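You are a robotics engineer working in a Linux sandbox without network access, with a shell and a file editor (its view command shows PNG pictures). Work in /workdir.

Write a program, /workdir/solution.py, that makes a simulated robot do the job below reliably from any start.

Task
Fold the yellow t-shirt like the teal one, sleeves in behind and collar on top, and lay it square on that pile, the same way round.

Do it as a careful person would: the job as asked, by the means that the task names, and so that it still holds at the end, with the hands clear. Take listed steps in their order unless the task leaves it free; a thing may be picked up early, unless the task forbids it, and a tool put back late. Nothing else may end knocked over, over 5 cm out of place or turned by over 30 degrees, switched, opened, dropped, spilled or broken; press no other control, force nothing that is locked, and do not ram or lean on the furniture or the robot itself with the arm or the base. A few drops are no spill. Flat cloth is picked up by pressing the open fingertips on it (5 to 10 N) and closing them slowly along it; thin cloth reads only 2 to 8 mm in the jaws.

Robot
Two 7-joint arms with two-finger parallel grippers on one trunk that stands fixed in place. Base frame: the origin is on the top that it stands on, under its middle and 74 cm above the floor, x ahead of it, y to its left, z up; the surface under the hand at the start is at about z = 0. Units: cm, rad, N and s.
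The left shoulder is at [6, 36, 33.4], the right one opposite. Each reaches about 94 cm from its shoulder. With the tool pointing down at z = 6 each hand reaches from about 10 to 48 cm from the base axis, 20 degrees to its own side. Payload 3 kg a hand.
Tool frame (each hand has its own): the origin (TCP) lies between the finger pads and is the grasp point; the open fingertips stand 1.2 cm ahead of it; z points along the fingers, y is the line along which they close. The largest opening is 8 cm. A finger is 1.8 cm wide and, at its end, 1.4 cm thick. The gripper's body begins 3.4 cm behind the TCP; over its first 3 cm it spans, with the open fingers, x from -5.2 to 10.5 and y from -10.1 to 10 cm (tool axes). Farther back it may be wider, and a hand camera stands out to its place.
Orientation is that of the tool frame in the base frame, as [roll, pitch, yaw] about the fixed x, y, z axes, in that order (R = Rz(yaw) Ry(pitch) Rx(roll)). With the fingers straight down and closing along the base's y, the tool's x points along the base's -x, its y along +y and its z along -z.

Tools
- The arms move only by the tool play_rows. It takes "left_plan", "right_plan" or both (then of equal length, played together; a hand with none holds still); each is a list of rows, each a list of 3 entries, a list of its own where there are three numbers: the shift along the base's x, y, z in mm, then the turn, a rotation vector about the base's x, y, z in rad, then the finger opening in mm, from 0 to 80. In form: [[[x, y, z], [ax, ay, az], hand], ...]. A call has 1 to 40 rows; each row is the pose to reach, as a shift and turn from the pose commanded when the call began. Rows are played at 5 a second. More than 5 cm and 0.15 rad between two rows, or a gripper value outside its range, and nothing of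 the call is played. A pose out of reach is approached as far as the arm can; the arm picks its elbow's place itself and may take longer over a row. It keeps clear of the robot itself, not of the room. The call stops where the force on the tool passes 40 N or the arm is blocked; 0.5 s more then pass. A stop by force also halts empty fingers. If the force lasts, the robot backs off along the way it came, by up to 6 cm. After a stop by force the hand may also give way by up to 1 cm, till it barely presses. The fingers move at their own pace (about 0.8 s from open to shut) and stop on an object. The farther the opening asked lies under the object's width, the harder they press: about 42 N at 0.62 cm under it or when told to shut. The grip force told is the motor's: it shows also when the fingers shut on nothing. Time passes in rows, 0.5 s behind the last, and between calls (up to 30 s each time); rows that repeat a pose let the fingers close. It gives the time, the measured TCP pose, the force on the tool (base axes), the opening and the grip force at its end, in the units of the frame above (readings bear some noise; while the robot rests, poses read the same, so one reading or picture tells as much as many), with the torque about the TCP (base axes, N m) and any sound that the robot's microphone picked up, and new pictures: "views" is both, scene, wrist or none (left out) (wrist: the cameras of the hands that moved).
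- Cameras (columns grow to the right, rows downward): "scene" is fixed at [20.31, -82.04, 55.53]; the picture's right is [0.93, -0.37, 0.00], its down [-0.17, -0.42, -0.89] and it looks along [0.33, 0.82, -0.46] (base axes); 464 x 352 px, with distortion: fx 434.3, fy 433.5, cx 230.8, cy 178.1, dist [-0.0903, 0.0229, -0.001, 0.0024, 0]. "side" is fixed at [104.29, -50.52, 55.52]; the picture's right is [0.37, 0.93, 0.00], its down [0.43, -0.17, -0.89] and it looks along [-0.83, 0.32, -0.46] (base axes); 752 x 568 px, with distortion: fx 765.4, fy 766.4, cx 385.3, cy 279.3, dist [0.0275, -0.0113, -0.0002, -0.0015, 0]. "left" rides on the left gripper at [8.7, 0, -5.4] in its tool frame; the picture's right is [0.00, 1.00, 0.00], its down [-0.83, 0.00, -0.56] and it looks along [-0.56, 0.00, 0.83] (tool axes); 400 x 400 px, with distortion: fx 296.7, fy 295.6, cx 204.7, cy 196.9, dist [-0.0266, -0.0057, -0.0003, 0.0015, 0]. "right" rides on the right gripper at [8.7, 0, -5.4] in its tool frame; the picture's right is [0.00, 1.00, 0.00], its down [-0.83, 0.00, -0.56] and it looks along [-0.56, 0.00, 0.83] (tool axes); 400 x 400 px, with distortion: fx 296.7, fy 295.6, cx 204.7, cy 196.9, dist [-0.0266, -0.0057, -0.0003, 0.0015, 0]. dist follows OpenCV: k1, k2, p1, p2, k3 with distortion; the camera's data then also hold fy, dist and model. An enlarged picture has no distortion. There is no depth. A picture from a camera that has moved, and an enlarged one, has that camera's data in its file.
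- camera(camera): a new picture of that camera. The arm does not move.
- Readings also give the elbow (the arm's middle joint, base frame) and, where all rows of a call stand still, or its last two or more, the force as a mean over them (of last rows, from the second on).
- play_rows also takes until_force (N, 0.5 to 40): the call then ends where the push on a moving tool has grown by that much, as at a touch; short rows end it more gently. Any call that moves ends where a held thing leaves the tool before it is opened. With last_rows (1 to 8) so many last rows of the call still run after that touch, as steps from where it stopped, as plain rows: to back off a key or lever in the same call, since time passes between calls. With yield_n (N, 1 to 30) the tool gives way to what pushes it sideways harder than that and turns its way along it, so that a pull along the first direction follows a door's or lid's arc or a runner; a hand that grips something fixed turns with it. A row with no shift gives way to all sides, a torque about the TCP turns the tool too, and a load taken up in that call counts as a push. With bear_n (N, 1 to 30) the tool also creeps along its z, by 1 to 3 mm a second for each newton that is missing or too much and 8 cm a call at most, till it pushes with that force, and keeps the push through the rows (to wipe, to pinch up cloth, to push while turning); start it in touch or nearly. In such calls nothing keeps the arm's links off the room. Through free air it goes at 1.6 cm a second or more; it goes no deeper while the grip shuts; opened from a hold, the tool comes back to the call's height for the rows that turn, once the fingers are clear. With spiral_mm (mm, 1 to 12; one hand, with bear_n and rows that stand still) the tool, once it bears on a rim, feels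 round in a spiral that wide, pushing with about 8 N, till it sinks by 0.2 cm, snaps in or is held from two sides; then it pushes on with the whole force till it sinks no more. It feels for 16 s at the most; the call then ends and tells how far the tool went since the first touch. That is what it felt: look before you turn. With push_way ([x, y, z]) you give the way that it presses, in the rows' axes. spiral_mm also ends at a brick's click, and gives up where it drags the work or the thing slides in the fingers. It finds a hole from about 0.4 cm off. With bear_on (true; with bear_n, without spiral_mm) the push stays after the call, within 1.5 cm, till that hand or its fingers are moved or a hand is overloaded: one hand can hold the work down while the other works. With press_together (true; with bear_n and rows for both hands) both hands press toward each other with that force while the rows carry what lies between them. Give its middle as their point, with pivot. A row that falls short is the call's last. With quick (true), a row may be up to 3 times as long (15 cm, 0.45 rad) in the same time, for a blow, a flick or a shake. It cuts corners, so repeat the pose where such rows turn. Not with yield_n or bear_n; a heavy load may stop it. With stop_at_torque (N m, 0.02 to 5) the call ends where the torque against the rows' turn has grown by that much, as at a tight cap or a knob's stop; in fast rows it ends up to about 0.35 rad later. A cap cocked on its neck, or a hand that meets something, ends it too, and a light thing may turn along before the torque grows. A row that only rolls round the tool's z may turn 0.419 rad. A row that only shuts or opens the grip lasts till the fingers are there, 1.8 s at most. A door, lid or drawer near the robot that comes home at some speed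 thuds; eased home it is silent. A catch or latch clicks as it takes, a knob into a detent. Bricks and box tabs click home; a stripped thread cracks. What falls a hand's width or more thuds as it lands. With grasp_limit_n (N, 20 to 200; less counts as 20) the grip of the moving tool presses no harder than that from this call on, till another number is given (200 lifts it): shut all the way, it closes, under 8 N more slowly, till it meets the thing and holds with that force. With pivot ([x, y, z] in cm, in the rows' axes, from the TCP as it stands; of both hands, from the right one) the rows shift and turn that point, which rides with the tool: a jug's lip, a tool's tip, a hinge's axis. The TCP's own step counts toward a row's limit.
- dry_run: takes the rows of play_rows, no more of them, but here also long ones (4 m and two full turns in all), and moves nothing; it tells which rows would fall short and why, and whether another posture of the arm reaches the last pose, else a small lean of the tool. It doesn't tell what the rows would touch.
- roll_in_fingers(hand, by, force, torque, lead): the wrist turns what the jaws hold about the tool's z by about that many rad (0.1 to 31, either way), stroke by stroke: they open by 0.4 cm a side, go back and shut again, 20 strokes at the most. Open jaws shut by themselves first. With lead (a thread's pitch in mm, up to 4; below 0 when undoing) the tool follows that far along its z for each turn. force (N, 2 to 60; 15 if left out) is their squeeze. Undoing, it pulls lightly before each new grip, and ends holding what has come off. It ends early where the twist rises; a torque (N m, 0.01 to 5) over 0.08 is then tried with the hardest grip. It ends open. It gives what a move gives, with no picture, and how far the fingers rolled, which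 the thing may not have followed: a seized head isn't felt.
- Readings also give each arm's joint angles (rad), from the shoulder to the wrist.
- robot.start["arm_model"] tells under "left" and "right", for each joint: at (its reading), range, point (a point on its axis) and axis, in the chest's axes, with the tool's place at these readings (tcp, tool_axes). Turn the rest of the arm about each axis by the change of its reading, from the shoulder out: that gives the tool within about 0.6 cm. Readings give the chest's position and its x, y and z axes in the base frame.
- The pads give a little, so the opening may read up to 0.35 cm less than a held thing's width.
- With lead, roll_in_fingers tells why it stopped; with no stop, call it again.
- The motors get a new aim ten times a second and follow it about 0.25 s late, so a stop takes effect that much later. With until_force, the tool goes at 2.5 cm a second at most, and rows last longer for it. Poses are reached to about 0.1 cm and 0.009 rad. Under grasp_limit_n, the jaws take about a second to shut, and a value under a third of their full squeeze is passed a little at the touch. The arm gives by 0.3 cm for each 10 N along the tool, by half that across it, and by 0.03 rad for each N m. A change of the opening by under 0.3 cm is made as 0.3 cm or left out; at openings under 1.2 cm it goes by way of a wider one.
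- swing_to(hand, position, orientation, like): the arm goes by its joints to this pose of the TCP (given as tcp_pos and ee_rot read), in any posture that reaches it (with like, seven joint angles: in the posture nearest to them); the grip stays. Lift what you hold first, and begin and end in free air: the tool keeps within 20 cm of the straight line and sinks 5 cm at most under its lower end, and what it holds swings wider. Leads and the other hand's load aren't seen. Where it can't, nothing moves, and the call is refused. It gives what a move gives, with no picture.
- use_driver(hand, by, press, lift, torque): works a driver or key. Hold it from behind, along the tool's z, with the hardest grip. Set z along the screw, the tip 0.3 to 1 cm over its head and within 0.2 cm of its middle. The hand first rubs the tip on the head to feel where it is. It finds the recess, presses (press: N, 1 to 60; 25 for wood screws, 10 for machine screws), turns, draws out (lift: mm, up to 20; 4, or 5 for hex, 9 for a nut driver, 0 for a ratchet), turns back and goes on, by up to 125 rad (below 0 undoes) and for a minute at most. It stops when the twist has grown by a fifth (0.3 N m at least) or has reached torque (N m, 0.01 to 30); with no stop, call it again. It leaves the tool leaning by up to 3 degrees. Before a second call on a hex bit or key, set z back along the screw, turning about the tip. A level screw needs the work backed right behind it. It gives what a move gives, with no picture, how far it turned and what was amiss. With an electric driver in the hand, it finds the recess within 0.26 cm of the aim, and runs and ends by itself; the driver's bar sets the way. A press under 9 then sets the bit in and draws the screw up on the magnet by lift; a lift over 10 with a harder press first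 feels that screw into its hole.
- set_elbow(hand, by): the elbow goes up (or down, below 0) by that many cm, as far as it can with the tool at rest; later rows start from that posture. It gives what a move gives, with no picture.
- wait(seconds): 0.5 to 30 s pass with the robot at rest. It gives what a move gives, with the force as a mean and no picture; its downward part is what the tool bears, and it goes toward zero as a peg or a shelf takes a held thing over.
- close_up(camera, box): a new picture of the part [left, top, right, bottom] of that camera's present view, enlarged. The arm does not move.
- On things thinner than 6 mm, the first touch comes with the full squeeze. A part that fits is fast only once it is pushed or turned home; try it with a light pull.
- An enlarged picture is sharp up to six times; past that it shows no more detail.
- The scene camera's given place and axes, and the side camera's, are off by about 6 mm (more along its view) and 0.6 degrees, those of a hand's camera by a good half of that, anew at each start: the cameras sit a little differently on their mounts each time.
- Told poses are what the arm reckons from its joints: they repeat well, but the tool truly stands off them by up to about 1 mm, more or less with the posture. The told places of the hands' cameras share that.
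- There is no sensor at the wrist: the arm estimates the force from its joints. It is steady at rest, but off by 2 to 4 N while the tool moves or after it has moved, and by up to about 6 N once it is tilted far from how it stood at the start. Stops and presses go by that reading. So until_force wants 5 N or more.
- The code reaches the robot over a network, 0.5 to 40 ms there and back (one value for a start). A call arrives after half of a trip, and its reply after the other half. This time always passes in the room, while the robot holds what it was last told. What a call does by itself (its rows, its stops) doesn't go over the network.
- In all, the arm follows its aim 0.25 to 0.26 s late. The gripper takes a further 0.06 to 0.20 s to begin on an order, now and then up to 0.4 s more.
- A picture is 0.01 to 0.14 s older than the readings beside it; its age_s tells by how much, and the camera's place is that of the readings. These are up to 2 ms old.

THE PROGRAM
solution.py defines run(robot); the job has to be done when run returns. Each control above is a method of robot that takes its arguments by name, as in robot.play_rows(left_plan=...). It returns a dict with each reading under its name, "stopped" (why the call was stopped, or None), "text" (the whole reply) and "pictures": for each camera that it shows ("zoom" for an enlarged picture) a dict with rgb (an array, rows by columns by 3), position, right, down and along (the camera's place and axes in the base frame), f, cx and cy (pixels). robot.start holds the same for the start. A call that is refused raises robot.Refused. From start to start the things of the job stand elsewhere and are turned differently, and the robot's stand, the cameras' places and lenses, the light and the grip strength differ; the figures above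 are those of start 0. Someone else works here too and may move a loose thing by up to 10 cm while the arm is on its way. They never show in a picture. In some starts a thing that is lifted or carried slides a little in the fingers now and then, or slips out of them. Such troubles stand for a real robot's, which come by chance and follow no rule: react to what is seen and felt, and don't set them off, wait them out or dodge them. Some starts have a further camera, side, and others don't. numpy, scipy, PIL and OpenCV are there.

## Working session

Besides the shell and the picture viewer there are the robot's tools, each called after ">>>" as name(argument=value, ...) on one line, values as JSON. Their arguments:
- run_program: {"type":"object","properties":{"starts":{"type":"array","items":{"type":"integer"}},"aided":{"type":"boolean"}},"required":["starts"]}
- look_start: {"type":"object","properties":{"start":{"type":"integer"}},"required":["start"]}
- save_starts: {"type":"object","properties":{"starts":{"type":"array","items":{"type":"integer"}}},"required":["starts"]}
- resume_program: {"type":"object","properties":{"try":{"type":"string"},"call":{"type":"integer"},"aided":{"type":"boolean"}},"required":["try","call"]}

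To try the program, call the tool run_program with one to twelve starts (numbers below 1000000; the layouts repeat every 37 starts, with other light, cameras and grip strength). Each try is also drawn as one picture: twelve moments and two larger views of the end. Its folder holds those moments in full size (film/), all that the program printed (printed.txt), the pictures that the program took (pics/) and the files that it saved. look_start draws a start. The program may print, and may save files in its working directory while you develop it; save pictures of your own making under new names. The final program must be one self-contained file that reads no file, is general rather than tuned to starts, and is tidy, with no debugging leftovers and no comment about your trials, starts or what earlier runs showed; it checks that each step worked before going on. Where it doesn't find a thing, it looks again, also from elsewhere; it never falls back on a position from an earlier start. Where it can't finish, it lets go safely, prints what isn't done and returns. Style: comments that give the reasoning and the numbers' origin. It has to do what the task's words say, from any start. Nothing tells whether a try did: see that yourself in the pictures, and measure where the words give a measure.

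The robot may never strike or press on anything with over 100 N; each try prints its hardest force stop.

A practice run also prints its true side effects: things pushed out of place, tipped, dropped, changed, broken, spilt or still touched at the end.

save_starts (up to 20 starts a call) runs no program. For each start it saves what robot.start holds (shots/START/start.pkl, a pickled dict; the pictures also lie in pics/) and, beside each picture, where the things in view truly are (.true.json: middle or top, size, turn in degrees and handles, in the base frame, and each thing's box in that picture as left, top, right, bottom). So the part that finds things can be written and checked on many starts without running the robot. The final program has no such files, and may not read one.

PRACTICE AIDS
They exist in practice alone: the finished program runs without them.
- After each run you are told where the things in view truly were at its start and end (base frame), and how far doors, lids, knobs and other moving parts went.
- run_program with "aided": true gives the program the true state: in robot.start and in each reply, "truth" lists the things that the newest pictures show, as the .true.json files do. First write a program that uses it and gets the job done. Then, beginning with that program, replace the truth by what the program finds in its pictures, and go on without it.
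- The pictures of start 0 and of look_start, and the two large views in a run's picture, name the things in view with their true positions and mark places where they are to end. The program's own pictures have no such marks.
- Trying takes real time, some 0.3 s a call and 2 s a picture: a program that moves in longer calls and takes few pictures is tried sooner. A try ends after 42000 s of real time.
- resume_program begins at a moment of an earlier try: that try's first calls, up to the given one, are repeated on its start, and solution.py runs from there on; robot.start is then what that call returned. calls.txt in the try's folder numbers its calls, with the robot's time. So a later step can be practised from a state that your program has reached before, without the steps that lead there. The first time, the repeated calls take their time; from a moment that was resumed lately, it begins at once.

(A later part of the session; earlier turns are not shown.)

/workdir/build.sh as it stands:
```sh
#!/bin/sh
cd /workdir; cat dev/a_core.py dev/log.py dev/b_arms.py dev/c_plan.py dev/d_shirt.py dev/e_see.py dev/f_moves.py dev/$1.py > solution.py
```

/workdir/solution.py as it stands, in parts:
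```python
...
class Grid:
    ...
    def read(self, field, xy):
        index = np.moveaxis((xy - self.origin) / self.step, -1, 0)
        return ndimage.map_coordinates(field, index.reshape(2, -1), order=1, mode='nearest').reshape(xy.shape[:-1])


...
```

```bash
cd /workdir && cat dev/d_shirt.py dev/e_see.py dev/f_moves.py
```

```text
FOLD = 9.45
SHOULDER = np.array([FOLD, -3.2])
SLEEVE = np.array([23.0, -11.3])
HEM = np.array([15.0, -41.7])
HALF_OUTLINE = np.array([(0, -1.2), (3, -0.9), (5.3, 0), (14, -4), (24, -11), (20, -18.5), (15.8, -16.5), (16.3, -43), (0, -43)])


class Frame:
    def __init__(self, origin, angle, sign=1):
        self.origin, self.angle, self.sign = np.asarray(origin, float), angle, sign
        self.axes = np.array([sign * unit(angle - np.pi / 2), unit(angle)])

    def __call__(self, points):
        points = np.array(points, float)
        points[..., :2] = self.origin + points[..., :2] @ self.axes
        return points

    def local(self, xy):
        return (xy - self.origin) @ self.axes.T


def facing(first, a, b):
    """Tracks for two hands at points a and b (rows of x, y, z); hand `first` is at a."""
    a, b = np.broadcast_arrays(np.asarray(a, float), np.asarray(b, float))
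    way = bearing(b - a)
    return {first: np.c_[a, way], OTHER[first]: np.c_[b, way + np.pi]}


def patch(xs, ys):
    return np.array([(x, y) for x in xs for y in ys], float)


def swept(a, b):
    ends = along_edges(np.c_[np.broadcast_arrays(a[:, :2], b[:, :2])], 7)
    return np.linspace(ends[:, :2], ends[:, 2:], 7).reshape(-1, 2)


class Lay:
    """a, b: tracks; bare: (points, margin); loose: points; later: pairs of tracks by the same hands; free: by either"""

    def __init__(self, a, b, bare, loose, later=(), either=(), cost=0.0, signs=(1,)):
        self.a, self.b = np.array(a, float), np.array(b, float)
        self.swept = swept(self.a, self.b)
        self.bare, self.loose, self.later, self.either, self.cost, self.signs = bare, loose, later, either, cost, signs


def cone_lay(drag):
    return Lay([(0, 4 - drag, 51), (0, 37, 22)], [(0, -12, 75), (0, 0, 1.5)], [(patch((-4, 4), (-4, 8)), 2)], patch((-6, 6), (15, 30)))


def drag_lay(span, drop, drag, spots, bare):
    run = drop - 5 + drag
    rows = np.array([(0, -run, drop + 2), (0, -0.45 * run, 0.5 * drop + 3), (0, 0, 11)])
    a, b = rows + [span / 2, 0, 0], rows - [span / 2, 0, 0]
    later = [([(x, y, 1.5)], b[-1:]) if key == 'a' else (a[-1:], [(x, y, 1.5)]) for key, x, y in spots]
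    return Lay(a, b, [(bare, 2)], patch((-14, 0, 14), (-20, -10)), later, cost=0.06 * (18 - drag), signs=(1, -1))


def side_tracks(drag, fold=True):
    out = []
    for x, y in (SHOULDER, HEM):
        rows = [(x - 33 - drag, y, 35), (x - 16 - drag / 2, y, 19), (x - 5, y, 6.5)]
        flap = x - FOLD
        if fold and flap:
            rows += [(x - 0.3 * flap, y, 4.5), (FOLD, y, 6.3), (FOLD - flap, y, 2.5)]
        else:
            rows += [(x, y, 2.6)] * 3
        out.append(np.array(rows))
    return out


def far_tracks(points=(SLEEVE, HEM)):
    return [np.array([(-FOLD - (x - FOLD) * across, y, 1.5 + (x - FOLD) * up + end) for across, up, end in
                      ((1, 0, 0), (0.7, 0.6, 0), (0, 0.85, 0), (-1, 0, 1.2))]) for x, y in points]


def half_tracks():
    return [np.array([(x, -3, 1.5), (x, -22, 19), (x, -42, 3)]) for x in (7.8, -7.8)]


def side_lay(drag):
    return Lay(*side_tracks(drag), [(patch((-FOLD, 0, FOLD), np.linspace(-43, 0, 9)), 0.5), (np.array([SLEEVE, HEM]) * [-1, 1], 1.5)],
               patch([-16.3], np.linspace(-43, -5, 4)), [far_tracks()], [half_tracks()], 0.06 * (12 - drag), (1, -1))


def places(room, lays, hands=HANDS, count=24):
    spots = patch(np.arange(10, 66, 2.0), np.arange(-44, 45, 2.0))
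    spots = spots[room.free(spots) > 3]
    found = []
    for lay in lays:
        middle = lay.bare[0][0].mean(0)
        for angle in np.radians(np.arange(0, 360, 10)):
            for sign in lay.signs:
                turned = Frame((0, 0), angle, sign)
                origins = spots - turned(middle)
                cost = lay.cost + sum(worry(room.free(origins[:, None] + turned(points)).min(1) - margin) for points, margin in lay.bare)
                near = cost < 6
                if not near.any():
                    continue
                origins, cost = np.c_[origins[near], np.zeros(near.sum())][:, None], cost[near]
                cost += 0.2 * worry(room.free(origins[..., :2] + turned(lay.loose)).min(1) / 4)
                cost += worry(room.off_robot(origins[..., :2] + turned(lay.swept)).min(1) - 1)
                cost += 0.3 * worry(room.inside_edge(origins[..., :2] + turned([lay.a[-1, :2], lay.b[-1, :2]])).min(1) / 4 + 3)
                for hand in hands:
                    if direction(turned(lay.a[-1] - lay.b[-1])[:2])[1] * SIDE[hand] < -0.45:
                        continue
                    total = cost.copy()
                    for a, b in [(lay.a, lay.b), *lay.later]:
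                        total += (reach_cost(hand, origins + turned(a)) + reach_cost(OTHER[hand], origins + turned(b))).max(1) / 2
                    for a, b in lay.either:
                        total += np.minimum(*((reach_cost(h, origins + turned(a)) + reach_cost(OTHER[h], origins + turned(b))).max(1) for h in HANDS)) / 2
                    found += [(total[i], cost[i], Frame(origins[i, 0, :2], angle, sign), hand, lay) for i in np.argsort(total)[:3:2]]
    rated = []
    for _, cost, frame, hand, lay in sorted(found, key=lambda f: f[0])[:count]:
        parts = [room.plan(facing(hand, frame(a), frame(b)))[0] for a, b in [(lay.a, lay.b), *lay.later]]
        parts += [min(room.plan(facing(h, frame(a), frame(b)))[0] for h in HANDS) for a, b in lay.either]
        rated.append((cost + sum(parts), cost + sum(parts[1:]), frame, hand, lay, parts))
    return sorted(rated, key=lambda r: r[0])


def is_print(rgb):
    h, s, v = hsv(rgb)
    return ((h < 16) | (h > 345) | ((h > 85) & (h < 150))) & (s > 0.5) & (v > 0.1)


def is_red(rgb):
    h, s, v = hsv(rgb)
    return ((h < 16) | (h > 345)) & (s > 0.55) & (v > 0.1)


def is_shirt(rgb):
    return is_yellow(rgb) | is_print(rgb)


def unhidden(pic):
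    v, u = np.indices(pic['rgb'].shape[:2])
    return ((v - pic['cy']) / pic['f'] < 0.24) | (abs(u - pic['cx']) / pic['f'] < 0.3)


def signed_distance(mask):
    return np.where(mask, ndimage.distance_transform_edt(mask) - 0.5, 0.5 - ndimage.distance_transform_edt(~mask))


class Shape:
    def __init__(self, pics, centre, test=is_shirt, z=0.5):
        self.grid = grid = Grid(centre, 45, 0.25)
        depths = []
        for pic in pics:
            vote = grid.sample(pic, np.where(test(pic['rgb']), 1, -1) * unhidden(pic), z)
            seen = abs(vote) > 1e-3
            if (vote > 0).any():
                nearest = ndimage.distance_transform_edt(~seen, return_distances=False, return_indices=True)
                blob = ndimage.binary_fill_holes(ndimage.binary_opening(vote[tuple(nearest)] > 0, iterations=2))
                depths.append(np.where(ndimage.binary_closing(seen), signed_distance(blob) * grid.step, np.nan))
        low, high = (how.reduce(depths + [np.full_like(grid.xy[..., 0], np.nan)]) for how in (np.fmin, np.fmax))
        both = np.nan_to_num(low + np.minimum(high - low, 0.8) / 2, nan=-1)
        self.mask = ndimage.binary_fill_holes(largest(ndimage.gaussian_filter(both, 1) > 0))
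        self.points = grid.xy[self.mask]
        self.area = len(self.points) * grid.step ** 2
        self.depth = signed_distance(self.mask) * grid.step
        self.red = grid.xy[self.mask & (sum(grid.sample(p, is_red(p['rgb']), z) for p in pics) > 0.5)]
        self.outline = np.zeros((0, 2))
        if self.area:
            ring = max(cv2.findContours(self.mask.astype(np.uint8), cv2.RETR_EXTERNAL, cv2.CHAIN_APPROX_NONE)[0], key=len)
            ring = ndimage.gaussian_filter1d(grid.origin + grid.step * ring[:, 0, ::-1], 1.0, axis=0, mode='wrap')
            walked = np.r_[0, np.cumsum(length(np.diff(ring, axis=0)))]
            self.outline = np.stack([np.interp(np.arange(0, walked[-1], 0.25), walked, c) for c in ring.T], -1)

    def inside(self, xy):
        return self.grid.read(self.depth, np.asarray(xy, float))

    def lobes(self):
        core = self.depth > min(4.5, 0.8 * self.depth.max())
        beyond, nearest = ndimage.distance_transform_edt(~core, return_indices=True)
        beyond = beyond * self.grid.step * (self.depth > 1.1)
        found = []
        for _ in range(6):
            index = np.unravel_index(beyond.argmax(), beyond.shape)
            spot = self.grid.xy[index]
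            found.append((beyond[index], spot, bearing(self.grid.xy[tuple(nearest[:, index[0], index[1]])] - spot)))
            beyond[length(self.grid.xy - spot) < 6] = 0
        return found

    def corners(self):
        ring, found = self.outline, []
        arm = np.arange(6, 45)
        for i in range(len(ring)):
            lines = []
            for part in (ring[(i + arm) % len(ring)], ring[(i - arm) % len(ring)]):
                middle = part.mean(0)
                spread, axes = np.linalg.eigh(np.cov((part - middle).T))
                lines.append((middle, axes[:, 1] * np.sign(axes[:, 1] @ (middle - ring[i])), np.sqrt(abs(spread[0]))))
            (p, u, rough_u), (q, v, rough_v) = lines
            angle = np.arccos(np.clip(u @ v, -1, 1))
            if not 0.95 < angle < 2.0 or self.inside(ring[i] + 3 * (u + v)) < 1:
                continue
            apex = p + u * np.linalg.solve(np.c_[u, -v], q - p)[0]
            flaw = rough_u + rough_v + 0.3 * length(apex - ring[i]) + 0.6 * abs(angle - 1.5)
            found.append((flaw, apex, direction(u + v)))
        found.sort(key=lambda c: c[0])
        best = []
        for corner in found:
            if all(length(corner[1] - other[1]) > 6 for other in best):
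                best.append(corner)
        return best


PILE_OUTLINE = np.array([(0, 10.3), (3, 10.5), (5, 11.1), (6.6, 9.9), (8.7, 9.1), (9.2, 8), (9, -2), (8.7, -9), (7.7, -10.7), (0, -11.4)])


def mirrored(half):
    return np.vstack([half, half[::-1] * [-1, 1]])


def along_edges(polygon, step=0.5):
    walked = np.r_[0, np.cumsum(length(np.diff(polygon, axis=0)))]
    return np.stack([np.interp(np.linspace(0, walked[-1], int(walked[-1] / step) + 2), walked, c) for c in polygon.T], -1)


def fit(shape, points, frame, slack=0.6):
    def misses(p):
        depth = shape.inside(Frame(p[:2], p[2] / 20, frame.sign)(points))
        return depth - np.clip(np.median(depth), -0.7, 0.7)
    found = optimize.least_squares(misses, [*frame.origin, 20 * frame.angle], loss='cauchy', f_scale=slack, max_nfev=40)
    return Frame(found.x[:2], found.x[2] / 20, frame.sign), found.fun


def find_pile(pics, near):
    shape = Shape(pics, near, is_teal, PILE_TOP - 0.4)
    if shape.area < 200:
        return None
    middle, _, degrees = cv2.minAreaRect(shape.outline.astype(np.float32))
    fits = [fit(shape, along_edges(mirrored(PILE_OUTLINE)), Frame(middle, np.radians(degrees + 90 * k), 1)) for k in range(4)]
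    fits = sorted(((np.minimum(miss ** 2, 2).mean(), k, frame) for k, (frame, miss) in enumerate(fits)))
    return fits[0][2], fits[0][0], fits[1][0]


class Setback(Exception):
    pass


def changed(p, z=None, grip=None):
    p = np.array(p, float)
    if z is not None:
        p[2] = z
    if grip is not None:
        p[6] = grip
    return p


def swing(start, goal, base, t):
    """A pose between two, round the arm's own base."""
    p = start + t * (goal - start)
    a, b = start[:2] - base, goal[:2] - base
    p[:2] = base + (length(a) + t * (length(b) - length(a))) * unit(bearing(a) + t * wrap(bearing(b) - bearing(a)))
    p[6] = goal[6]
    return p


def carried(hand, a0, b0, a, b):
    """Tracks from the grips a0, b0 up and over to the lay a, b; the hands keep their distance and never cross."""
    t = np.array([0, 0.33, 0.67])[:, None]
    d0, d1 = (SIDE[hand] * (p - q)[:2] for p, q in ((a0, b0), (a[0], b[0])))
    turn0, turn1 = (np.pi / 2 + wrap(bearing(d) - np.pi / 2) for d in (d0, d1))
    half = SIDE[hand] * (length(d0) + t * (length(d1) - length(d0))) / 2 * unit(turn0 + t[:, 0] * (turn1 - turn0))
    middle = ((a0 + b0) * (1 - t) + (a[0] + b[0]) * t)[:, :2] / 2
    z = [23, 0.9 * a[0, 2], a[0, 2]]
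    return np.vstack([a0, np.c_[middle + half, z], a]), np.vstack([b0, np.c_[middle - half, z], b])


PARK = {h: pose((32, 48 * SIDE[h]), 42, -SIDE[h] * 0.8, grip=80) for h in HANDS}


class Worker:
    def __init__(self, robot):
        self.arms = Arms(robot)
        self.holding = set()
        self.room = None

    def routes(self, goal):
        now = {h: self.arms.now(h) for h in goal}
        free = [h for h in goal if h not in self.holding]
        up = {h: changed(p, max(p[2], 14)) if h in free else p for h, p in now.items()}

        def leg(a, b):
            return [{h: swing(a[h], b[h], BASE[h], t) for h in a} for t in (0.34, 0.67, 1)]

        first = [up] if any(now[h][2] < 13 for h in free) else []
        yield first + leg(up, goal)
        for radius, out, z in ((40, 0.15, 28), (36, 0.45, 38), (55, 0, 45)):
            via = {h: swing(up[h], goal[h], BASE[h], 0.5) for h in goal}
            for h in free:
                via[h][:2] = BASE[h] + radius * unit(bearing(via[h][:2] - BASE[h]) + SIDE[h] * out)
                via[h][2], via[h][4:6] = z, 0
            yield first + leg(up, via) + leg(via, goal)
        if len(free) == 2:
            for h in free:
                via = dict(up, **{h: goal[h]})
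                yield first + leg(up, via) + leg(via, goal)

    def clear(self, stops):
        paths = self.arms.paths(stops)
        spheres = [links(h, np.array(paths.get(h, [self.arms.now(h)])))[0] for h in HANDS]
        gap = gaps(*spheres, first=11).min()
        if gap < 0.3: LOG('   hands meet', round(gap, 1))
        return gap > 0.3

    def route(self, goal, then=()):
        for way in self.routes(goal):
            if self.clear([*way, *then]):
                short = self.arms.falls_short([*way, *then])
                if short is None:
                    return way
                if short > len(way) + 1:
                    break
        return None

    def move(self, *stops, **options):
        if not self.arms.move(*stops, **options):
            raise Setback(self.arms.reading['stopped'] or 'an arm fell short')

    def go(self, goals, **options):
        for goal in goals:
            way = self.route(goal)
            if way:
                return self.move(*way, **options)
        raise Setback('no way to look from')

    def views(self, hand, target, height, other):
        radial = bearing(target - BASE[hand]) - SIDE[hand] * 0.785
        offsets = np.vstack([[0, 0], *(r * unit(np.arange(6) * np.pi / 3) for r in (11, 22))])
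        eyes = np.array([(*(target + o), height) for o in offsets for _ in range(5)])
        poses = np.array([camera_pose(eye, [*target, 0], yaw=radial + 0.9 * (k % 5 - 2)) for k, eye in enumerate(eyes)])
        spheres, cost = self.room.arm_cost(hand, poses)
        theirs = links(OTHER[hand], other)[0]
        seen = np.c_[target + np.vstack([[0, 0], 13 * unit(np.arange(6) * np.pi / 3)]), np.zeros(7)]
        sight = np.linspace(eyes[:, None], seen, 8).transpose(1, 0, 2, 3).reshape(len(eyes), -1, 1, 3)
        cost += worry(gaps(spheres, theirs) - 2) + 0.5 * worry((length(sight - theirs) - RADII).min((1, 2)) / 2)
        now = self.arms.now(hand)
        cost += 0.012 * length(eyes[:, :2] - target) + 0.003 * length(poses[:, :3] - now[:3]) + 0.05 * abs(poses[:, 3] - now[3])
        return poses[np.argsort(cost)[:6]]

    def watch(self, hand, target, height=46, tag=''):
        self.go([{hand: p} for p in self.views(hand, target, height, self.arms.now(OTHER[hand]))], views='wrist')
        self.truth = LOG.truth(self.arms.reading, 'WATCH ' + tag)
        return [self.arms.reading['pictures'][hand]]

    def look(self, target, tag=''):
        goals = [{h: camera_pose(np.array([target[0] * 0.5 + ahead, target[1] * 0.6 + apart * SIDE[h], 56]), [*target, 0]) for h in HANDS}
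                 for ahead, apart in ((15, 27), (22, 30), (18, 36))]
        self.go(goals, views='wrist')
        self.truth = LOG.truth(self.arms.reading, 'LOOK ' + tag)
        return Shape([self.arms.reading['pictures'][h] for h in HANDS], target)

    def take(self, options, hands, opening=30, z=1.7, tag='', **planning):
        """options: (cost, tracks, info). The tracks' first row is where `hands` pinch. Gives the other rows as stops."""
        rated = [(cost + extra, poses, info) for cost, tracks, info in options for extra, poses in [self.room.plan(tracks, **planning)]]
        return self.take_planned(rated, hands, opening, z, tag)

    def take_planned(self, rated, hands, opening, z, tag=''):
        for cost, poses, info in sorted(rated, key=lambda r: r[0])[:14]:
            stops = [{h: p[k] for h, p in poses.items()} for k in range(len(poses['left']))]
            above = {h: changed(p, 12, opening) if h in hands else p for h, p in stops[0].items()}
            way = self.route(above, stops)
            LOG(tag, 'cost', round(cost, 2), 'ok' if way else 'NO')
            if way:
                break
        else:
            raise Setback('no arm path for the next step')
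        low = {h: changed(stops[0][h], z, opening) for h in hands}
        self.move(*way, {h: changed(p, z + 3) for h, p in low.items()}, dict(low, speed=6))
        self.arms.play({h: [p] * 2 + [changed(p, grip=0)] * 2 for h, p in low.items()}, bear_n=7, push_way=[0, 0, -1])
        self.holding |= set(hands)
        if min(self.arms.width(h) for h in hands) < 0.1:
            raise Setback('a pinch caught nothing')
        return stops[1:], info

    def release(self, hands, opening=35):
        now = {h: self.arms.now(h) for h in hands}
        self.arms.move({h: changed(p, grip=opening) for h, p in now.items()}, {h: changed(p, max(p[2] + 4, 13.5), opening) for h, p in now.items()})
        self.holding -= set(hands)
```

```bash
cd /workdir && ./build.sh x5 && python3 -c "import ast;ast.parse(open('solution.py').read())"
```

```text
(no output)
```

>>> run_program(starts=[0,31,4,7,9,11,12,14,2,21,5,13], aided=true)

```text
start 0: the program ran to its end; ended at 17 s after 85 calls; force stops 0; side effects: none; picture: runs/011_start0/film.png
truly, at the start (base frame, cm): yellow t-shirt middle [46.7, -24.5, 2.8], its own corners (two of the hem, then the upper outer ends) [[40.4, -26.3, 0.2], [47.5, -32.2, 0.2], [51.5, -32.9, 0.1], [38.7, -19.8, 0.1]], the middle of its top edge [56.3, -21.0, 0.2], 21% lying open; folded teal t-shirt middle [27.4, -47.6, 3.1], turned -47.0 degrees; folded white t-shirt middle [27.2, -47.6, 1.0], turned -50.0 degrees
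truly, at the end (base frame, cm): yellow t-shirt middle [46.7, -24.5, 2.8], its own corners (two of the hem, then the upper outer ends) [[40.4, -26.3, 0.2], [47.5, -32.2, 0.2], [51.5, -32.9, 0.1], [38.7, -19.8, 0.1]], the middle of its top edge [56.3, -21.0, 0.2], 21% lying open

start 31: the program ran to its end; ended at 63 s after 15 calls; force stops 0; side effects: child tee is still touched; picture: runs/011_start31/film.png
truly, at the start (base frame, cm): yellow t-shirt middle [36.8, -24.4, 2.8], its own corners (two of the hem, then the upper outer ends) [[30.7, -26.7, 0.2], [38.2, -32.0, 0.2], [42.2, -32.4, 0.1], [28.4, -20.3, 0.1]], the middle of its top edge [46.0, -20.1, 0.2], 21% lying open; folded teal t-shirt middle [24.1, -49.0, 3.1], turned -39.0 degrees; folded white t-shirt middle [23.7, -48.5, 1.0], turned -42.0 degrees
truly, at the end (base frame, cm): yellow t-shirt middle [30.4, -20.0, 2.2], its own corners (two of the hem, then the upper outer ends) [[23.2, -20.3, 2.5], [38.1, -1.8, 0.2], [10.8, -12.3, 0.9], [37.1, -33.3, 4.5]], the middle of its top edge [23.4, -21.9, 0.8], 41% lying open; folded teal t-shirt middle [24.1, -49.0, 3.1], turned -39.0 degrees; folded white t-shirt middle [23.7, -48.5, 1.0], turned -42.0 degrees; leaflet middle [48.0, -31.3, -19.2], turned 45.0 degrees; leaflet middle [32.8, -16.1, -19.2], turned 45.0 degrees

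start 4: the program ran to its end; ended at 155 s after 51 calls; force stops 1, the hardest at 40 N; side effects: child tee is still touched; picture: runs/011_start4/film.png
truly, at the start (base frame, cm): yellow t-shirt middle [37.7, -17.4, 2.8], its own corners (two of the hem, then the upper outer ends) [[32.4, -21.1, 0.2], [40.9, -24.4, 0.2], [44.9, -23.8, 0.1], [28.6, -15.6, 0.1]], the middle of its top edge [45.6, -11.0, 0.2], 21% lying open; folded teal t-shirt middle [26.1, -46.5, 3.1], turned -44.0 degrees; folded white t-shirt middle [25.8, -46.4, 1.0], turned -47.0 degrees
truly, at the end (base frame, cm): yellow t-shirt middle [30.6, -14.0, 0.6], its own corners (two of the hem, then the upper outer ends) [[49.6, -29.7, 0.5], [47.8, -8.5, 1.3], [15.8, 1.6, 0.5], [42.5, -4.2, 0.3]], the middle of its top edge [16.8, -5.1, 0.2], 56% lying open; folded teal t-shirt middle [26.1, -46.5, 3.1], turned -44.0 degrees; folded white t-shirt middle [25.8, -46.4, 1.0], turned -47.0 degrees

start 7: the program ran to its end; ended at 17 s after 85 calls; force stops 0; side effects: none; picture: runs/011_start7/film.png
truly, at the start (base frame, cm): yellow t-shirt middle [46.3, -26.9, 2.8], its own corners (two of the hem, then the upper outer ends) [[40.1, -29.1, 0.2], [47.5, -34.5, 0.2], [51.5, -35.0, 0.1], [37.9, -22.7, 0.1]], the middle of its top edge [55.6, -22.8, 0.2], 20% lying open; folded teal t-shirt middle [28.9, -46.3, 3.1], turned -41.0 degrees; folded white t-shirt middle [28.6, -45.8, 1.0], turned -43.0 degrees
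truly, at the end (base frame, cm): yellow t-shirt middle [46.3, -26.9, 2.8], its own corners (two of the hem, then the upper outer ends) [[40.1, -29.1, 0.2], [47.5, -34.5, 0.2], [51.5, -35.0, 0.1], [37.9, -22.7, 0.1]], the middle of its top edge [55.6, -22.8, 0.2], 20% lying open

start 9: the program ran to its end; ended at 56 s after 19 calls; force stops 0; side effects: child tee is still touched; picture: runs/011_start9/film.png
truly, at the start (base frame, cm): yellow t-shirt middle [45.4, -25.2, 2.8], its own corners (two of the hem, then the upper outer ends) [[41.4, -30.5, 0.2], [50.6, -30.9, 0.2], [54.2, -29.1, 0.1], [36.1, -26.4, 0.1]], the middle of its top edge [50.9, -16.7, 0.2], 20% lying open; folded teal t-shirt middle [32.4, -50.9, 3.1], turned -46.0 degrees; folded white t-shirt middle [32.2, -50.9, 1.0], turned -49.0 degrees
truly, at the end (base frame, cm): yellow t-shirt middle [32.3, -22.0, 2.3], its own corners (two of the hem, then the upper outer ends) [[26.3, -19.7, 2.8], [40.6, -2.8, 0.2], [13.8, -11.2, 0.6], [38.3, -36.7, 5.2]], the middle of its top edge [26.3, -22.0, 2.4], 38% lying open; folded teal t-shirt middle [32.4, -50.9, 3.1], turned -46.0 degrees; folded white t-shirt middle [32.2, -50.9, 1.0], turned -49.0 degrees; leaflet middle [55.4, -31.5, -19.2], turned 45.0 degrees

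start 11: the program ran to its end; ended at 83 s after 23 calls; force stops 0; side effects: child tee is still touched; picture: runs/011_start11/film.png
truly, at the start (base frame, cm): yellow t-shirt middle [43.7, -23.0, 2.8], its own corners (two of the hem, then the upper outer ends) [[37.8, -25.9, 0.2], [45.8, -30.4, 0.2], [49.9, -30.4, 0.1], [34.9, -19.8, 0.1]], the middle of its top edge [52.4, -17.8, 0.2], 21% lying open; folded teal t-shirt middle [25.7, -44.3, 3.1], turned -46.0 degrees; folded white t-shirt middle [25.4, -44.3, 1.0], turned -48.0 degrees
truly, at the end (base frame, cm): yellow t-shirt middle [61.0, -11.2, 1.1], its own corners (two of the hem, then the upper outer ends) [[55.9, 12.3, 10.5], [54.4, -13.7, 0.2], [77.3, -19.5, -5.6], [37.2, -12.2, 1.4]], the middle of its top edge [61.9, -8.6, 1.7], 44% lying open

start 12: the program ran to its end; ended at 18 s after 85 calls; force stops 0; side effects: none; picture: runs/011_start12/film.png
truly, at the start (base frame, cm): yellow t-shirt middle [49.7, -33.0, 2.8], its own corners (two of the hem, then the upper outer ends) [[43.6, -35.4, 0.2], [51.2, -40.6, 0.2], [55.2, -40.9, 0.1], [41.2, -29.1, 0.1]], the middle of its top edge [58.8, -28.6, 0.2], 20% lying open; folded teal t-shirt middle [28.5, -54.9, 3.1], turned -45.0 degrees; folded white t-shirt middle [28.2, -54.8, 1.0], turned -48.0 degrees
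truly, at the end (base frame, cm): yellow t-shirt middle [49.7, -33.0, 2.8], its own corners (two of the hem, then the upper outer ends) [[43.6, -35.4, 0.2], [51.2, -40.6, 0.2], [55.2, -40.9, 0.1], [41.2, -29.1, 0.1]], the middle of its top edge [58.8, -28.6, 0.2], 20% lying open

start 14: the program ran to its end; ended at 134 s after 45 calls; force stops 1, the hardest at 45 N; side effects: child tee is still touched; picture: runs/011_start14/film.png
truly, at the start (base frame, cm): yellow t-shirt middle [44.5, -19.6, 2.8], its own corners (two of the hem, then the upper outer ends) [[38.1, -21.2, 0.2], [44.9, -27.4, 0.2], [48.9, -28.2, 0.1], [36.6, -14.6, 0.1]], the middle of its top edge [54.2, -16.5, 0.2], 20% lying open; folded teal t-shirt middle [28.8, -48.5, 3.1], turned -42.0 degrees; folded white t-shirt middle [28.5, -48.2, 1.0], turned -45.0 degrees
truly, at the end (base frame, cm): yellow t-shirt middle [34.1, -12.3, 0.7], its own corners (two of the hem, then the upper outer ends) [[47.5, -18.7, 0.1], [50.1, -26.2, 3.1], [28.4, -7.9, 1.4], [35.1, 10.1, 1.5]], the middle of its top edge [16.4, -5.1, 0.2], 63% lying open; folded teal t-shirt middle [28.8, -48.5, 3.1], turned -42.0 degrees; folded white t-shirt middle [28.5, -48.2, 1.0], turned -45.0 degrees

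start 2: the program ran to its end; ended at 83 s after 23 calls; force stops 0; side effects: child tee is still touched; picture: runs/011_start2/film.png
truly, at the start (base frame, cm): yellow t-shirt middle [25.2, 30.7, 2.8], its own corners (two of the hem, then the upper outer ends) [[27.8, 24.7, 0.2], [32.8, 32.3, 0.2], [33.0, 36.4, 0.1], [21.6, 22.2, 0.1]], the middle of its top edge [20.6, 39.8, 0.2], 21% lying open; folded teal t-shirt middle [43.6, 10.8, 3.1], turned 43.0 degrees; folded white t-shirt middle [43.6, 10.7, 1.0], turned 40.0 degrees
truly, at the end (base frame, cm): yellow t-shirt middle [43.2, -34.3, -17.2], its own corners (two of the hem, then the upper outer ends) [[41.1, -29.1, -23.6], [44.5, -39.6, -40.9], [43.5, -29.2, -36.3], [41.9, -37.8, 10.2]], the middle of its top edge [40.2, -36.9, -14.2], 12% lying open; folded teal t-shirt middle [43.6, 10.9, 3.1], turned 42.0 degrees; folded white t-shirt middle [43.6, 10.7, 1.0], turned 40.0 degrees

start 21: the program ran to its end; ended at 63 s after 15 calls; force stops 0; side effects: child tee is still touched; picture: runs/011_start21/film.png
truly, at the start (base frame, cm): yellow t-shirt middle [21.5, 14.1, 2.8], its own corners (two of the hem, then the upper outer ends) [[28.0, 13.6, 0.2], [23.4, 21.6, 0.2], [19.9, 23.6, 0.1], [27.4, 6.9, 0.1]], the middle of its top edge [11.3, 14.1, 0.2], 21% lying open; folded teal t-shirt middle [48.4, 26.8, 3.1], turned 94.0 degrees; folded white t-shirt middle [48.4, 26.2, 1.0], turned 92.0 degrees
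truly, at the end (base frame, cm): yellow t-shirt middle [28.4, -17.5, 2.7], its own corners (two of the hem, then the upper outer ends) [[47.4, -29.4, 0.2], [44.2, -30.9, 0.8], [26.2, -2.2, 1.0], [29.1, -1.7, 0.1]], the middle of its top edge [14.9, -11.9, 9.8], 40% lying open; folded teal t-shirt middle [48.4, 26.8, 3.1], turned 94.0 degrees

start 5: the program ran to its end; ended at 60 s after 16 calls; force stops 0; side effects: child tee is still touched; picture: runs/011_start5/film.png
truly, at the start (base frame, cm): yellow t-shirt middle [32.6, 47.5, 2.8], its own corners (two of the hem, then the upper outer ends) [[35.8, 41.8, 0.2], [39.9, 50.0, 0.2], [39.6, 54.1, 0.1], [30.0, 38.5, 0.1]], the middle of its top edge [26.9, 55.9, 0.2], 20% lying open; folded teal t-shirt middle [57.5, 30.2, 3.1], turned 50.0 degrees; folded white t-shirt middle [57.1, 29.8, 1.0], turned 47.0 degrees
truly, at the end (base frame, cm): yellow t-shirt middle [60.2, 0.2, -11.2], its own corners (two of the hem, then the upper outer ends) [[51.4, 5.7, -14.5], [64.9, 6.1, -31.2], [53.8, 1.2, -31.9], [63.9, 0.0, 3.7]], the middle of its top edge [64.4, -1.8, -13.2], 13% lying open; folded white t-shirt middle [57.1, 29.8, 1.0], turned 47.0 degrees; folded teal t-shirt middle [57.5, 30.2, 3.1], turned 50.0 degrees

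start 13: the program ran to its end; ended at 65 s after 15 calls; force stops 0; side effects: child tee is still touched; picture: runs/011_start13/film.png
truly, at the start (base frame, cm): yellow t-shirt middle [30.2, 34.6, 2.8], its own corners (two of the hem, then the upper outer ends) [[33.5, 29.0, 0.2], [37.5, 37.3, 0.2], [37.1, 41.3, 0.1], [27.7, 25.6, 0.1]], the middle of its top edge [24.4, 42.9, 0.2], 21% lying open; folded teal t-shirt middle [45.7, 11.0, 3.1], turned 49.0 degrees; folded white t-shirt middle [45.3, 10.6, 1.0], turned 47.0 degrees
truly, at the end (base frame, cm): yellow t-shirt middle [36.7, 4.6, 2.7], its own corners (two of the hem, then the upper outer ends) [[52.9, -9.2, -7.6], [31.6, -1.3, 0.4], [41.3, 28.1, 9.0], [23.4, -12.3, 1.4]], the middle of its top edge [25.1, 13.7, 0.3], 50% lying open; folded teal t-shirt middle [45.7, 11.0, 3.1], turned 49.0 degrees; folded white t-shirt middle [45.3, 10.6, 1.0], turned 47.0 degrees; leaflet middle [27.8, 37.4, -19.2], turned 135.0 degrees
```

```bash
cd /workdir; cat tmp/lg.py; for s in 0 31 9; do echo == $s; python3 tmp/lg.py runs/011_start$s | cut -c1-330 | head -40; done
```

```text
import sys,re
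for f in sys.argv[1:]:
    print('==',f)
    for l in open(f+'/log.txt'):
        l=l.rstrip()
        l=re.sub(r' real=\d+','',l); l=re.sub(r', -?0\.0, -?0\.0\]',']',l); l=re.sub(r' F\[[^\]]*\]','',l); l=l.replace(', ',',').replace("{'views': 'wrist'}",'').replace("{'views': 'both'}",'').replace("{'bear_n': 7,'push_way': [0,0,-1]}",'BEAR'); l=re.sub(r'<[^>]*>','',l); l=l.replace('np.float64','')
        print(l[:230])
== 0
== runs/011_start0
m1 t=2.6 rows=10 l:[38.0,24.1,63.1,-0.0,-0.5,-0.0] w8.01 e1 r:[38.0,-24.0,63.1,0.0,-0.5,-0.0] w8.01 e2 
SURVEY PICS 001
SURVEY TRUTH [[40.4,-26.3,0.2],[47.5,-32.2,0.2],[51.5,-32.9,0.1],[38.7,-19.8,0.1]] neck [56.3,-21.0,0.2] open 0.21 top 7.3
room [40. 38. 30. 77.] [ 26.9 -47.6] 44
lobes [((7.3),[56.5,-20.5]),((5.1),[36.2,-22.2]),((4.9),[51.0,-33.0]),((4.1),[39.2,-28.8]),((3.8),[44.0,-16.2]),((3.6),[53.5,-27.5])]
   dry stop 2 of 9 {'l': [32.4,47.2,42.8,-0.8],'r': [55.8,-20.6,13.9,3.2]} right hand fall short: 15,16,17,18,19,20,21,22 (row 14: joint 7 at its end (1 is at shoulder); short by 0.3 cm and 0.471 rad; another posture of arm reache
   dry stop 5 of 12 {'l': [32.0,48.0,42.0,-0.8],'r': [56.5,-20.5,12.0,3.3]} right hand fall short: 18,19,20,21,22,23 (row 17: joint 7 at its end (1 is at shoulder); short by 0.2 cm and 0.349 rad; another posture of arm reaches las
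   dry stop 5 of 12 {'l': [32.0,48.0,42.0,-0.8],'r': [56.5,-20.5,12.0,3.3]} right hand fall short: 18,19,20,21,22,23 (row 17: joint 7 at its end (1 is at shoulder); short by 0.3 cm and 0.349 rad; another posture of arm reaches las
   dry stop 5 of 12 {'l': [32.0,48.0,42.0,-0.8],'r': [56.5,-20.5,12.0,3.3]} right hand fall short: 18,19,20,21,22,23 (row 17: joint 7 at its end (1 is at shoulder); short by 0.3 cm and 0.367 rad; another posture of arm reaches las
   dry stop 5 of 12 {'l': [32.0,48.0,42.0,-0.8],'r': [56.5,-20.5,12.0,3.3]} right hand fall short: 18,19,20,21,22,23 (row 17: joint 7 at its end (1 is at shoulder); short by 0.4 cm and 0.349 rad; another posture of arm reaches las
   dry stop 2 of 12 {'l': [38.0,24.1,63.1,-0.0,-0.5,-0.0],'r': [55.8,-20.6,13.9,3.2]} right hand fall short: 13,14,15,16,17,18,19,20,21,22,23,24 (row 12: joint 7 at its end (1 is at shoulder); short by 0.5 cm and 0.471 rad; anothe
CONE cost 0.09 NO
   dry stop 2 of 9 {'l': [32.4,47.2,42.8,-0.8],'r': [55.8,-20.6,13.9,3.2]} right hand fall short: 15,16,17,18,19,20,21,22 (row 14: joint 7 at its end (1 is at shoulder); short by 0.3 cm and 0.471 rad; another posture of arm reache
   dry stop 5 of 12 {'l': [32.0,48.0,42.0,-0.8],'r': [56.5,-20.5,12.0,3.3]} right hand fall short: 18,19,20,21,22,23 (row 17: joint 7 at its end (1 is at shoulder); short by 0.2 cm and 0.349 rad; another posture of arm reaches las
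   dry stop 5 of 12 {'l': [32.0,48.0,42.0,-0.8],'r': [56.5,-20.5,12.0,3.3]} right hand fall short: 18,19,20,21,22,23 (row 17: joint 7 at its end (1 is at shoulder); short by 0.3 cm and 0.349 rad; another posture of arm reaches las
   dry stop 5 of 12 {'l': [32.0,48.0,42.0,-0.8],'r': [56.5,-20.5,12.0,3.3]} right hand fall short: 18,19,20,21,22,23 (row 17: joint 7 at its end (1 is at shoulder); short by 0.3 cm and 0.367 rad; another posture of arm reaches las
   dry stop 5 of 12 {'l': [32.0,48.0,42.0,-0.8],'r': [56.5,-20.5,12.0,3.3]} right hand fall short: 18,19,20,21,22,23 (row 17: joint 7 at its end (1 is at shoulder); short by 0.4 cm and 0.349 rad; another posture of arm reaches las
   dry stop 2 of 12 {'l': [38.0,24.1,63.1,-0.0,-0.5,-0.0],'r': [55.8,-20.6,13.9,3.2]} right hand fall short: 13,14,15,16,17,18,19,20,21,22,23,24 (row 12: joint 7 at its end (1 is at shoulder); short by 0.5 cm and 0.471 rad; anothe
CONE cost 0.09 NO
   dry stop 2 of 9 {'l': [32.4,47.2,42.8,-0.8],'r': [55.8,-20.6,13.9,3.2]} right hand fall short: 15,16,17,18,19,20,21,22 (row 14: joint 7 at its end (1 is at shoulder); short by 0.3 cm and 0.471 rad; another posture of arm reache
   dry stop 5 of 12 {'l': [32.0,48.0,42.0,-0.8],'r': [56.5,-20.5,12.0,3.3]} right hand fall short: 18,19,20,21,22,23 (row 17: joint 7 at its end (1 is at shoulder); short by 0.2 cm and 0.349 rad; another posture of arm reaches las
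   dry stop 5 of 12 {'l': [32.0,48.0,42.0,-0.8],'r': [56.5,-20.5,12.0,3.3]} right hand fall short: 18,19,20,21,22,23 (row 17: joint 7 at its end (1 is at shoulder); short by 0.3 cm and 0.349 rad; another posture of arm reaches las
   dry stop 5 of 12 {'l': [32.0,48.0,42.0,-0.8],'r': [56.5,-20.5,12.0,3.3]} right hand fall short: 18,19,20,21,22,23 (row 17: joint 7 at its end (1 is at shoulder); short by 0.3 cm and 0.367 rad; another posture of arm reaches las
   dry stop 5 of 12 {'l': [32.0,48.0,42.0,-0.8],'r': [56.5,-20.5,12.0,3.3]} right hand fall short: 18,19,20,21,22,23 (row 17: joint 7 at its end (1 is at shoulder); short by 0.4 cm and 0.349 rad; another posture of arm reaches las
   dry stop 2 of 12 {'l': [38.0,24.1,63.1,-0.0,-0.5,-0.0],'r': [55.8,-20.6,13.9,3.2]} right hand fall short: 13,14,15,16,17,18,19,20,21,22,23,24 (row 12: joint 7 at its end (1 is at shoulder); short by 0.5 cm and 0.471 rad; anothe
CONE cost 0.09 NO
   dry stop 2 of 9 {'l': [32.4,47.2,42.8,-0.8],'r': [55.8,-20.6,13.9,3.2]} right hand fall short: 15,16,17,18,19,20,21,22 (row 14: joint 7 at its end (1 is at shoulder); short by 0.3 cm and 0.471 rad; another posture of arm reache
   dry stop 5 of 12 {'l': [32.0,48.0,42.0,-0.8],'r': [56.5,-20.5,12.0,3.3]} right hand fall short: 18,19,20,21,22,23 (row 17: joint 7 at its end (1 is at shoulder); short by 0.2 cm and 0.349 rad; another posture of arm reaches las
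   dry stop 5 of 12 {'l': [32.0,48.0,42.0,-0.8],'r': [56.5,-20.5,12.0,3.3]} right hand fall short: 18,19,20,21,22,23 (row 17: joint 7 at its end (1 is at shoulder); short by 0.3 cm and 0.349 rad; another posture of arm reaches las
   dry stop 5 of 12 {'l': [32.0,48.0,42.0,-0.8],'r': [56.5,-20.5,12.0,3.3]} right hand fall short: 18,19,20,21,22,23 (row 17: joint 7 at its end (1 is at shoulder); short by 0.3 cm and 0.367 rad; another posture of arm reaches las
   dry stop 5 of 12 {'l': [32.0,48.0,42.0,-0.8],'r': [56.5,-20.5,12.0,3.3]} right hand fall short: 18,19,20,21,22,23 (row 17: joint 7 at its end (1 is at shoulder); short by 0.4 cm and 0.349 rad; another posture of arm reaches las
   dry stop 2 of 12 {'l': [38.0,24.1,63.1,-0.0,-0.5,-0.0],'r': [55.8,-20.6,13.9,3.2]} right hand fall short: 13,14,15,16,17,18,19,20,21,22,23,24 (row 12: joint 7 at its end (1 is at shoulder); short by 0.5 cm and 0.471 rad; anothe
CONE cost 0.09 NO
   dry stop 2 of 9 {'l': [32.0,48.0,42.0,-0.8],'r': [56.5,-20.5,12.0,3.3]} right hand fall short: 16,17,18,19,20,21,22,23 (row 15: joint 7 at its end (1 is at shoulder); short by 0.2 cm and 0.367 rad; another posture of arm reache
   dry stop 5 of 12 {'l': [32.9,47.8,41.1,-0.8],'r': [55.8,-21.1,13.1,3.2]} right hand fall short: 17,18,19,20,21,22 (row 16: joint 7 at its end (1 is at shoulder); short by 0.3 cm and 0.436 rad; another posture of arm reaches las
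   dry stop 5 of 12 {'l': [32.4,48.3,41.7,-0.8],'r': [55.7,-22.1,13.7,3.2]} right hand fall short: 17,18,19,20,21,22 (row 16: joint 7 at its end (1 is at shoulder); short by 0.5 cm and 0.419 rad; another posture of arm reaches las
   dry stop 5 of 12 {'l': [33.9,47.8,42.2,-0.8],'r': [56.6,-20.4,14.2,3.2]} right hand fall short: 17,18,19,20,21,22 (row 16: joint 7 at its end (1 is at shoulder); short by 0.5 cm and 0.471 rad; another posture of arm reaches las
   dry stop 5 of 12 {'l': [32.0,48.0,42.0,-0.8],'r': [56.5,-20.5,12.0,3.3]} right hand fall short: 19,20,21,22 (row 18: joint 7 at its end (1 is at shoulder); short by 0.2 cm and 0.367 rad; another posture of arm reaches last pose
   dry stop 2 of 12 {'l': [38.0,24.1,63.1,-0.0,-0.5,-0.0],'r': [55.8,-20.6,13.9,3.2]} right hand fall short: 13,14,15,16,17,18,19,20,21,22,23 (row 12: joint 7 at its end (1 is at shoulder); short by 0.3 cm and 0.471 rad; another p
== 31
== runs/011_start31
m1 t=2.8 rows=11 l:[38.0,24.0,63.1,0.0,-0.5,-0.0] w8.0 e1 r:[38.0,-23.9,63.2,-0.0,-0.5,-0.0] w8.0 e4 
SURVEY PICS 001
SURVEY TRUTH [[30.7,-26.7,0.2],[38.2,-32.0,0.2],[42.2,-32.4,0.1],[28.4,-20.3,0.1]] neck [46.0,-20.1,0.2] open 0.21 top 7.3
room [34. 21. 35. 72.] [ 23.9 -49.1] 52
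lobes [((7.4),[46.5,-20.8]),((5.2),[25.5,-23.5]),((4.8),[41.5,-32.8]),((4.3),[30.0,-30.5]),((3.6),[31.8,-17.2]),((3.6),[43.5,-26.5])]
CONE cost 0.09 ok
m2 t=17.4 rows=17 l:[32.1,47.9,42.0,-0.8] w8.0 e22 r:[26.2,-23.4,1.7,0.2,-0.5,-0.1] w2.77 e9
m3 t=23.5 rows=4 r:[26.2,-23.3,1.7,0.2,-0.5,-0.1] w0.39 e9 BEAR
m4 t=30.7 rows=33 l:[31.9,48.1,42.0,-0.8] w8.0 e23 r:[52.4,-34.9,21.9,2.3] w0.35 e0
cone [29. -6.] 310
m5 t=35.3 rows=16 l:[36.8,-11.2,30.7,-0.0,-0.6,0.0] w8.0 e2 
WATCH cone PICS 010
WATCH cone TRUTH [[43.4,-21.9,2.6],[42.4,-19.7,0.1],[32.7,-16.5,0.1],[50.4,-33.2,14.6]] neck [42.3,-24.6,3.2] open 0.24 top 22.2
LAY cost 0.38 ok
m6 t=43.5 rows=14 l:[32.3,-17.4,1.6,-0.7] w2.96 e1 r:[52.4,-34.9,21.9,2.4] w0.35 e0
m7 t=49.6 rows=4 l:[32.3,-17.4,1.5,-0.7] w0.35 e1 BEAR
lay hems set() chord 33.6 [ 27. -26.] 230 1 drag 18.0
m8 t=53.9 rows=15 l:[43.6,20.0,34.6,-0.7] w0.35 e7 r:[69.4,-1.7,35.1,2.4] w0.35 e1 
HANG PICS 016
HANG TRUTH [[51.7,12.7,26.5],[50.1,13.7,1.8],[43.5,20.1,33.2],[64.0,0.8,29.5]] neck [51.1,10.4,26.0] open 0.19 top 35.4
m9 t=58.4 rows=16 l:[14.0,-15.0,11.0,-0.7] w0.35 e0 r:[39.8,-36.7,11.0,2.4] w0.35 e0
m10 t=59.8 rows=2 l:[14.1,-15.0,15.0,-0.7] w3.47 e0
m11 t=62.9 rows=9 l:[41.9,-11.9,36.6,-1.7,0.0,0.6] w8.0 e0 
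WATCH corners PICS 021
WATCH corners TRUTH [[23.2,-20.3,2.5],[38.1,-1.8,0.2],[10.8,-12.3,0.9],[37.1,-33.3,4.5]] neck [23.4,-21.9,0.8] open 0.41 top 11.3
corners [((1.38),[39.8,0.4],[7.0,-29.0])]
FAILED no corner
== 9
== runs/011_start9
m1 t=3.1 rows=12 l:[38.1,24.0,63.1,0.0,-0.5,-0.0] w7.99 e5 r:[38.0,-24.0,63.2,-0.0,-0.5,0.0] w7.99 e2 
SURVEY PICS 001
SURVEY TRUTH [[41.4,-30.5,0.2],[50.6,-30.9,0.2],[54.2,-29.1,0.1],[36.1,-26.4,0.1]] neck [50.9,-16.7,0.2] open 0.2 top 7.3
room [39. 42. 29. 77.] [ 31.9 -51.2] 45
lobes [((7.0),[51.8,-16.8]),((5.3),[35.2,-30.0]),((4.5),[42.8,-34.0]),((4.5),[53.8,-29.8]),((3.8),[38.5,-20.2]),((3.5),[52.0,-22.8])]
CONE cost 0.09 ok
m2 t=18.7 rows=17 l:[32.0,48.0,42.0,-0.8] w7.99 e0 r:[35.8,-29.6,1.7,0.8,-0.4,-0.4] w2.77 e4
m3 t=20.8 rows=4 r:[35.8,-29.5,1.6,0.8,-0.4,-0.4] w0.3 e4 BEAR
m4 t=27.4 rows=30 l:[32.0,48.0,42.0,-0.8] w7.99 e0 r:[56.8,-30.6,21.7,2.4] w0.3 e1
cone [28. -7.] 320
   dry stop 2 of 3 {'l': [37.2,-10.7,30.7,-0.0,-0.6,0.0]} left hand fall short: (row 16: arm meet other arm; short by 1.9 cm and 0.017 rad; no clear posture reaches last pose from here; it does with tool turned by [-0.209,0.0,0.14
   dry stop 5 of 6 {'l': [37.2,-10.7,30.7,-0.0,-0.6,0.0]} left hand fall short: (row 17: arm meet other arm; short by 2.0 cm and 0.035 rad; no clear posture reaches last pose from here; it does with tool turned by [-0.209,0.0,0.14
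   dry stop 5 of 6 {'l': [37.2,-10.7,30.7,-0.0,-0.6,0.0]} left hand fall short: (row 18: arm meet other arm; short by 2.1 cm and 0.017 rad; no clear posture reaches last pose from here; it does with tool turned by [-0.209,0.0,0.14
   dry stop 5 of 6 {'l': [39.7,-8.5,31.8,-0.1,-0.5,0.0]} left hand fall short: 21 (row 20: arm meet other arm; short by 0.7 cm and 0.017 rad; no clear posture reaches last pose from here; it does with tool turned by [-0.209,0.0,0.
m5 t=31.6 rows=18 l:[29.2,-12.3,30.8,-2.7,0.5,0.2] w7.99 e5 
WATCH cone PICS 014
WATCH cone TRUTH [[46.3,-19.0,2.9],[38.6,-18.8,0.1],[33.6,-12.7,1.3],[54.7,-30.5,15.2]] neck [45.5,-22.0,3.7] open 0.23 top 21.7
LAY cost 0.25 ok
m6 t=41.5 rows=23 l:[33.6,-14.1,1.6,-0.6] w2.97 e13 r:[56.8,-30.6,21.8,2.5] w0.26 e1
m7 t=44.3 rows=4 l:[33.6,-14.1,1.4,-0.6] w0.4 e13 BEAR
lay hems set() chord 34.9 [ 28. -27.] 220 1 drag 18.0
m8 t=47.9 rows=15 l:[52.0,16.0,34.7,-0.9] w0.4 e4 r:[74.4,-10.9,35.0,2.3] w0.3 e2 
HANG PICS 020
HANG TRUTH [[59.6,8.0,25.8],[56.9,12.3,2.8],[51.7,16.5,33.6],[70.6,-7.8,29.4]] neck [59.4,5.6,25.8] open 0.2 top 35.4
m9 t=51.7 rows=16 l:[16.8,-13.8,10.9,-0.9] w0.4 e11 r:[39.3,-40.6,11.0,2.3] w0.3 e2
m10 t=52.8 rows=2 l:[16.7,-13.8,14.9,-0.9] w3.5 e10
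m11 t=56.3 rows=15 l:[42.9,-14.0,36.7,-2.6,0.5,0.3] w7.95 e9 
WATCH corners PICS 024
WATCH corners TRUTH [[26.3,-19.7,2.8],[40.6,-2.8,0.2],[13.8,-11.2,0.6],[38.3,-36.7,5.2]] neck [26.3,-22.0,2.4] open 0.38 top 10.9
corners [((1.85),[42.9,-2.8],[9.0,-27.0])]
FAILED no corner
```

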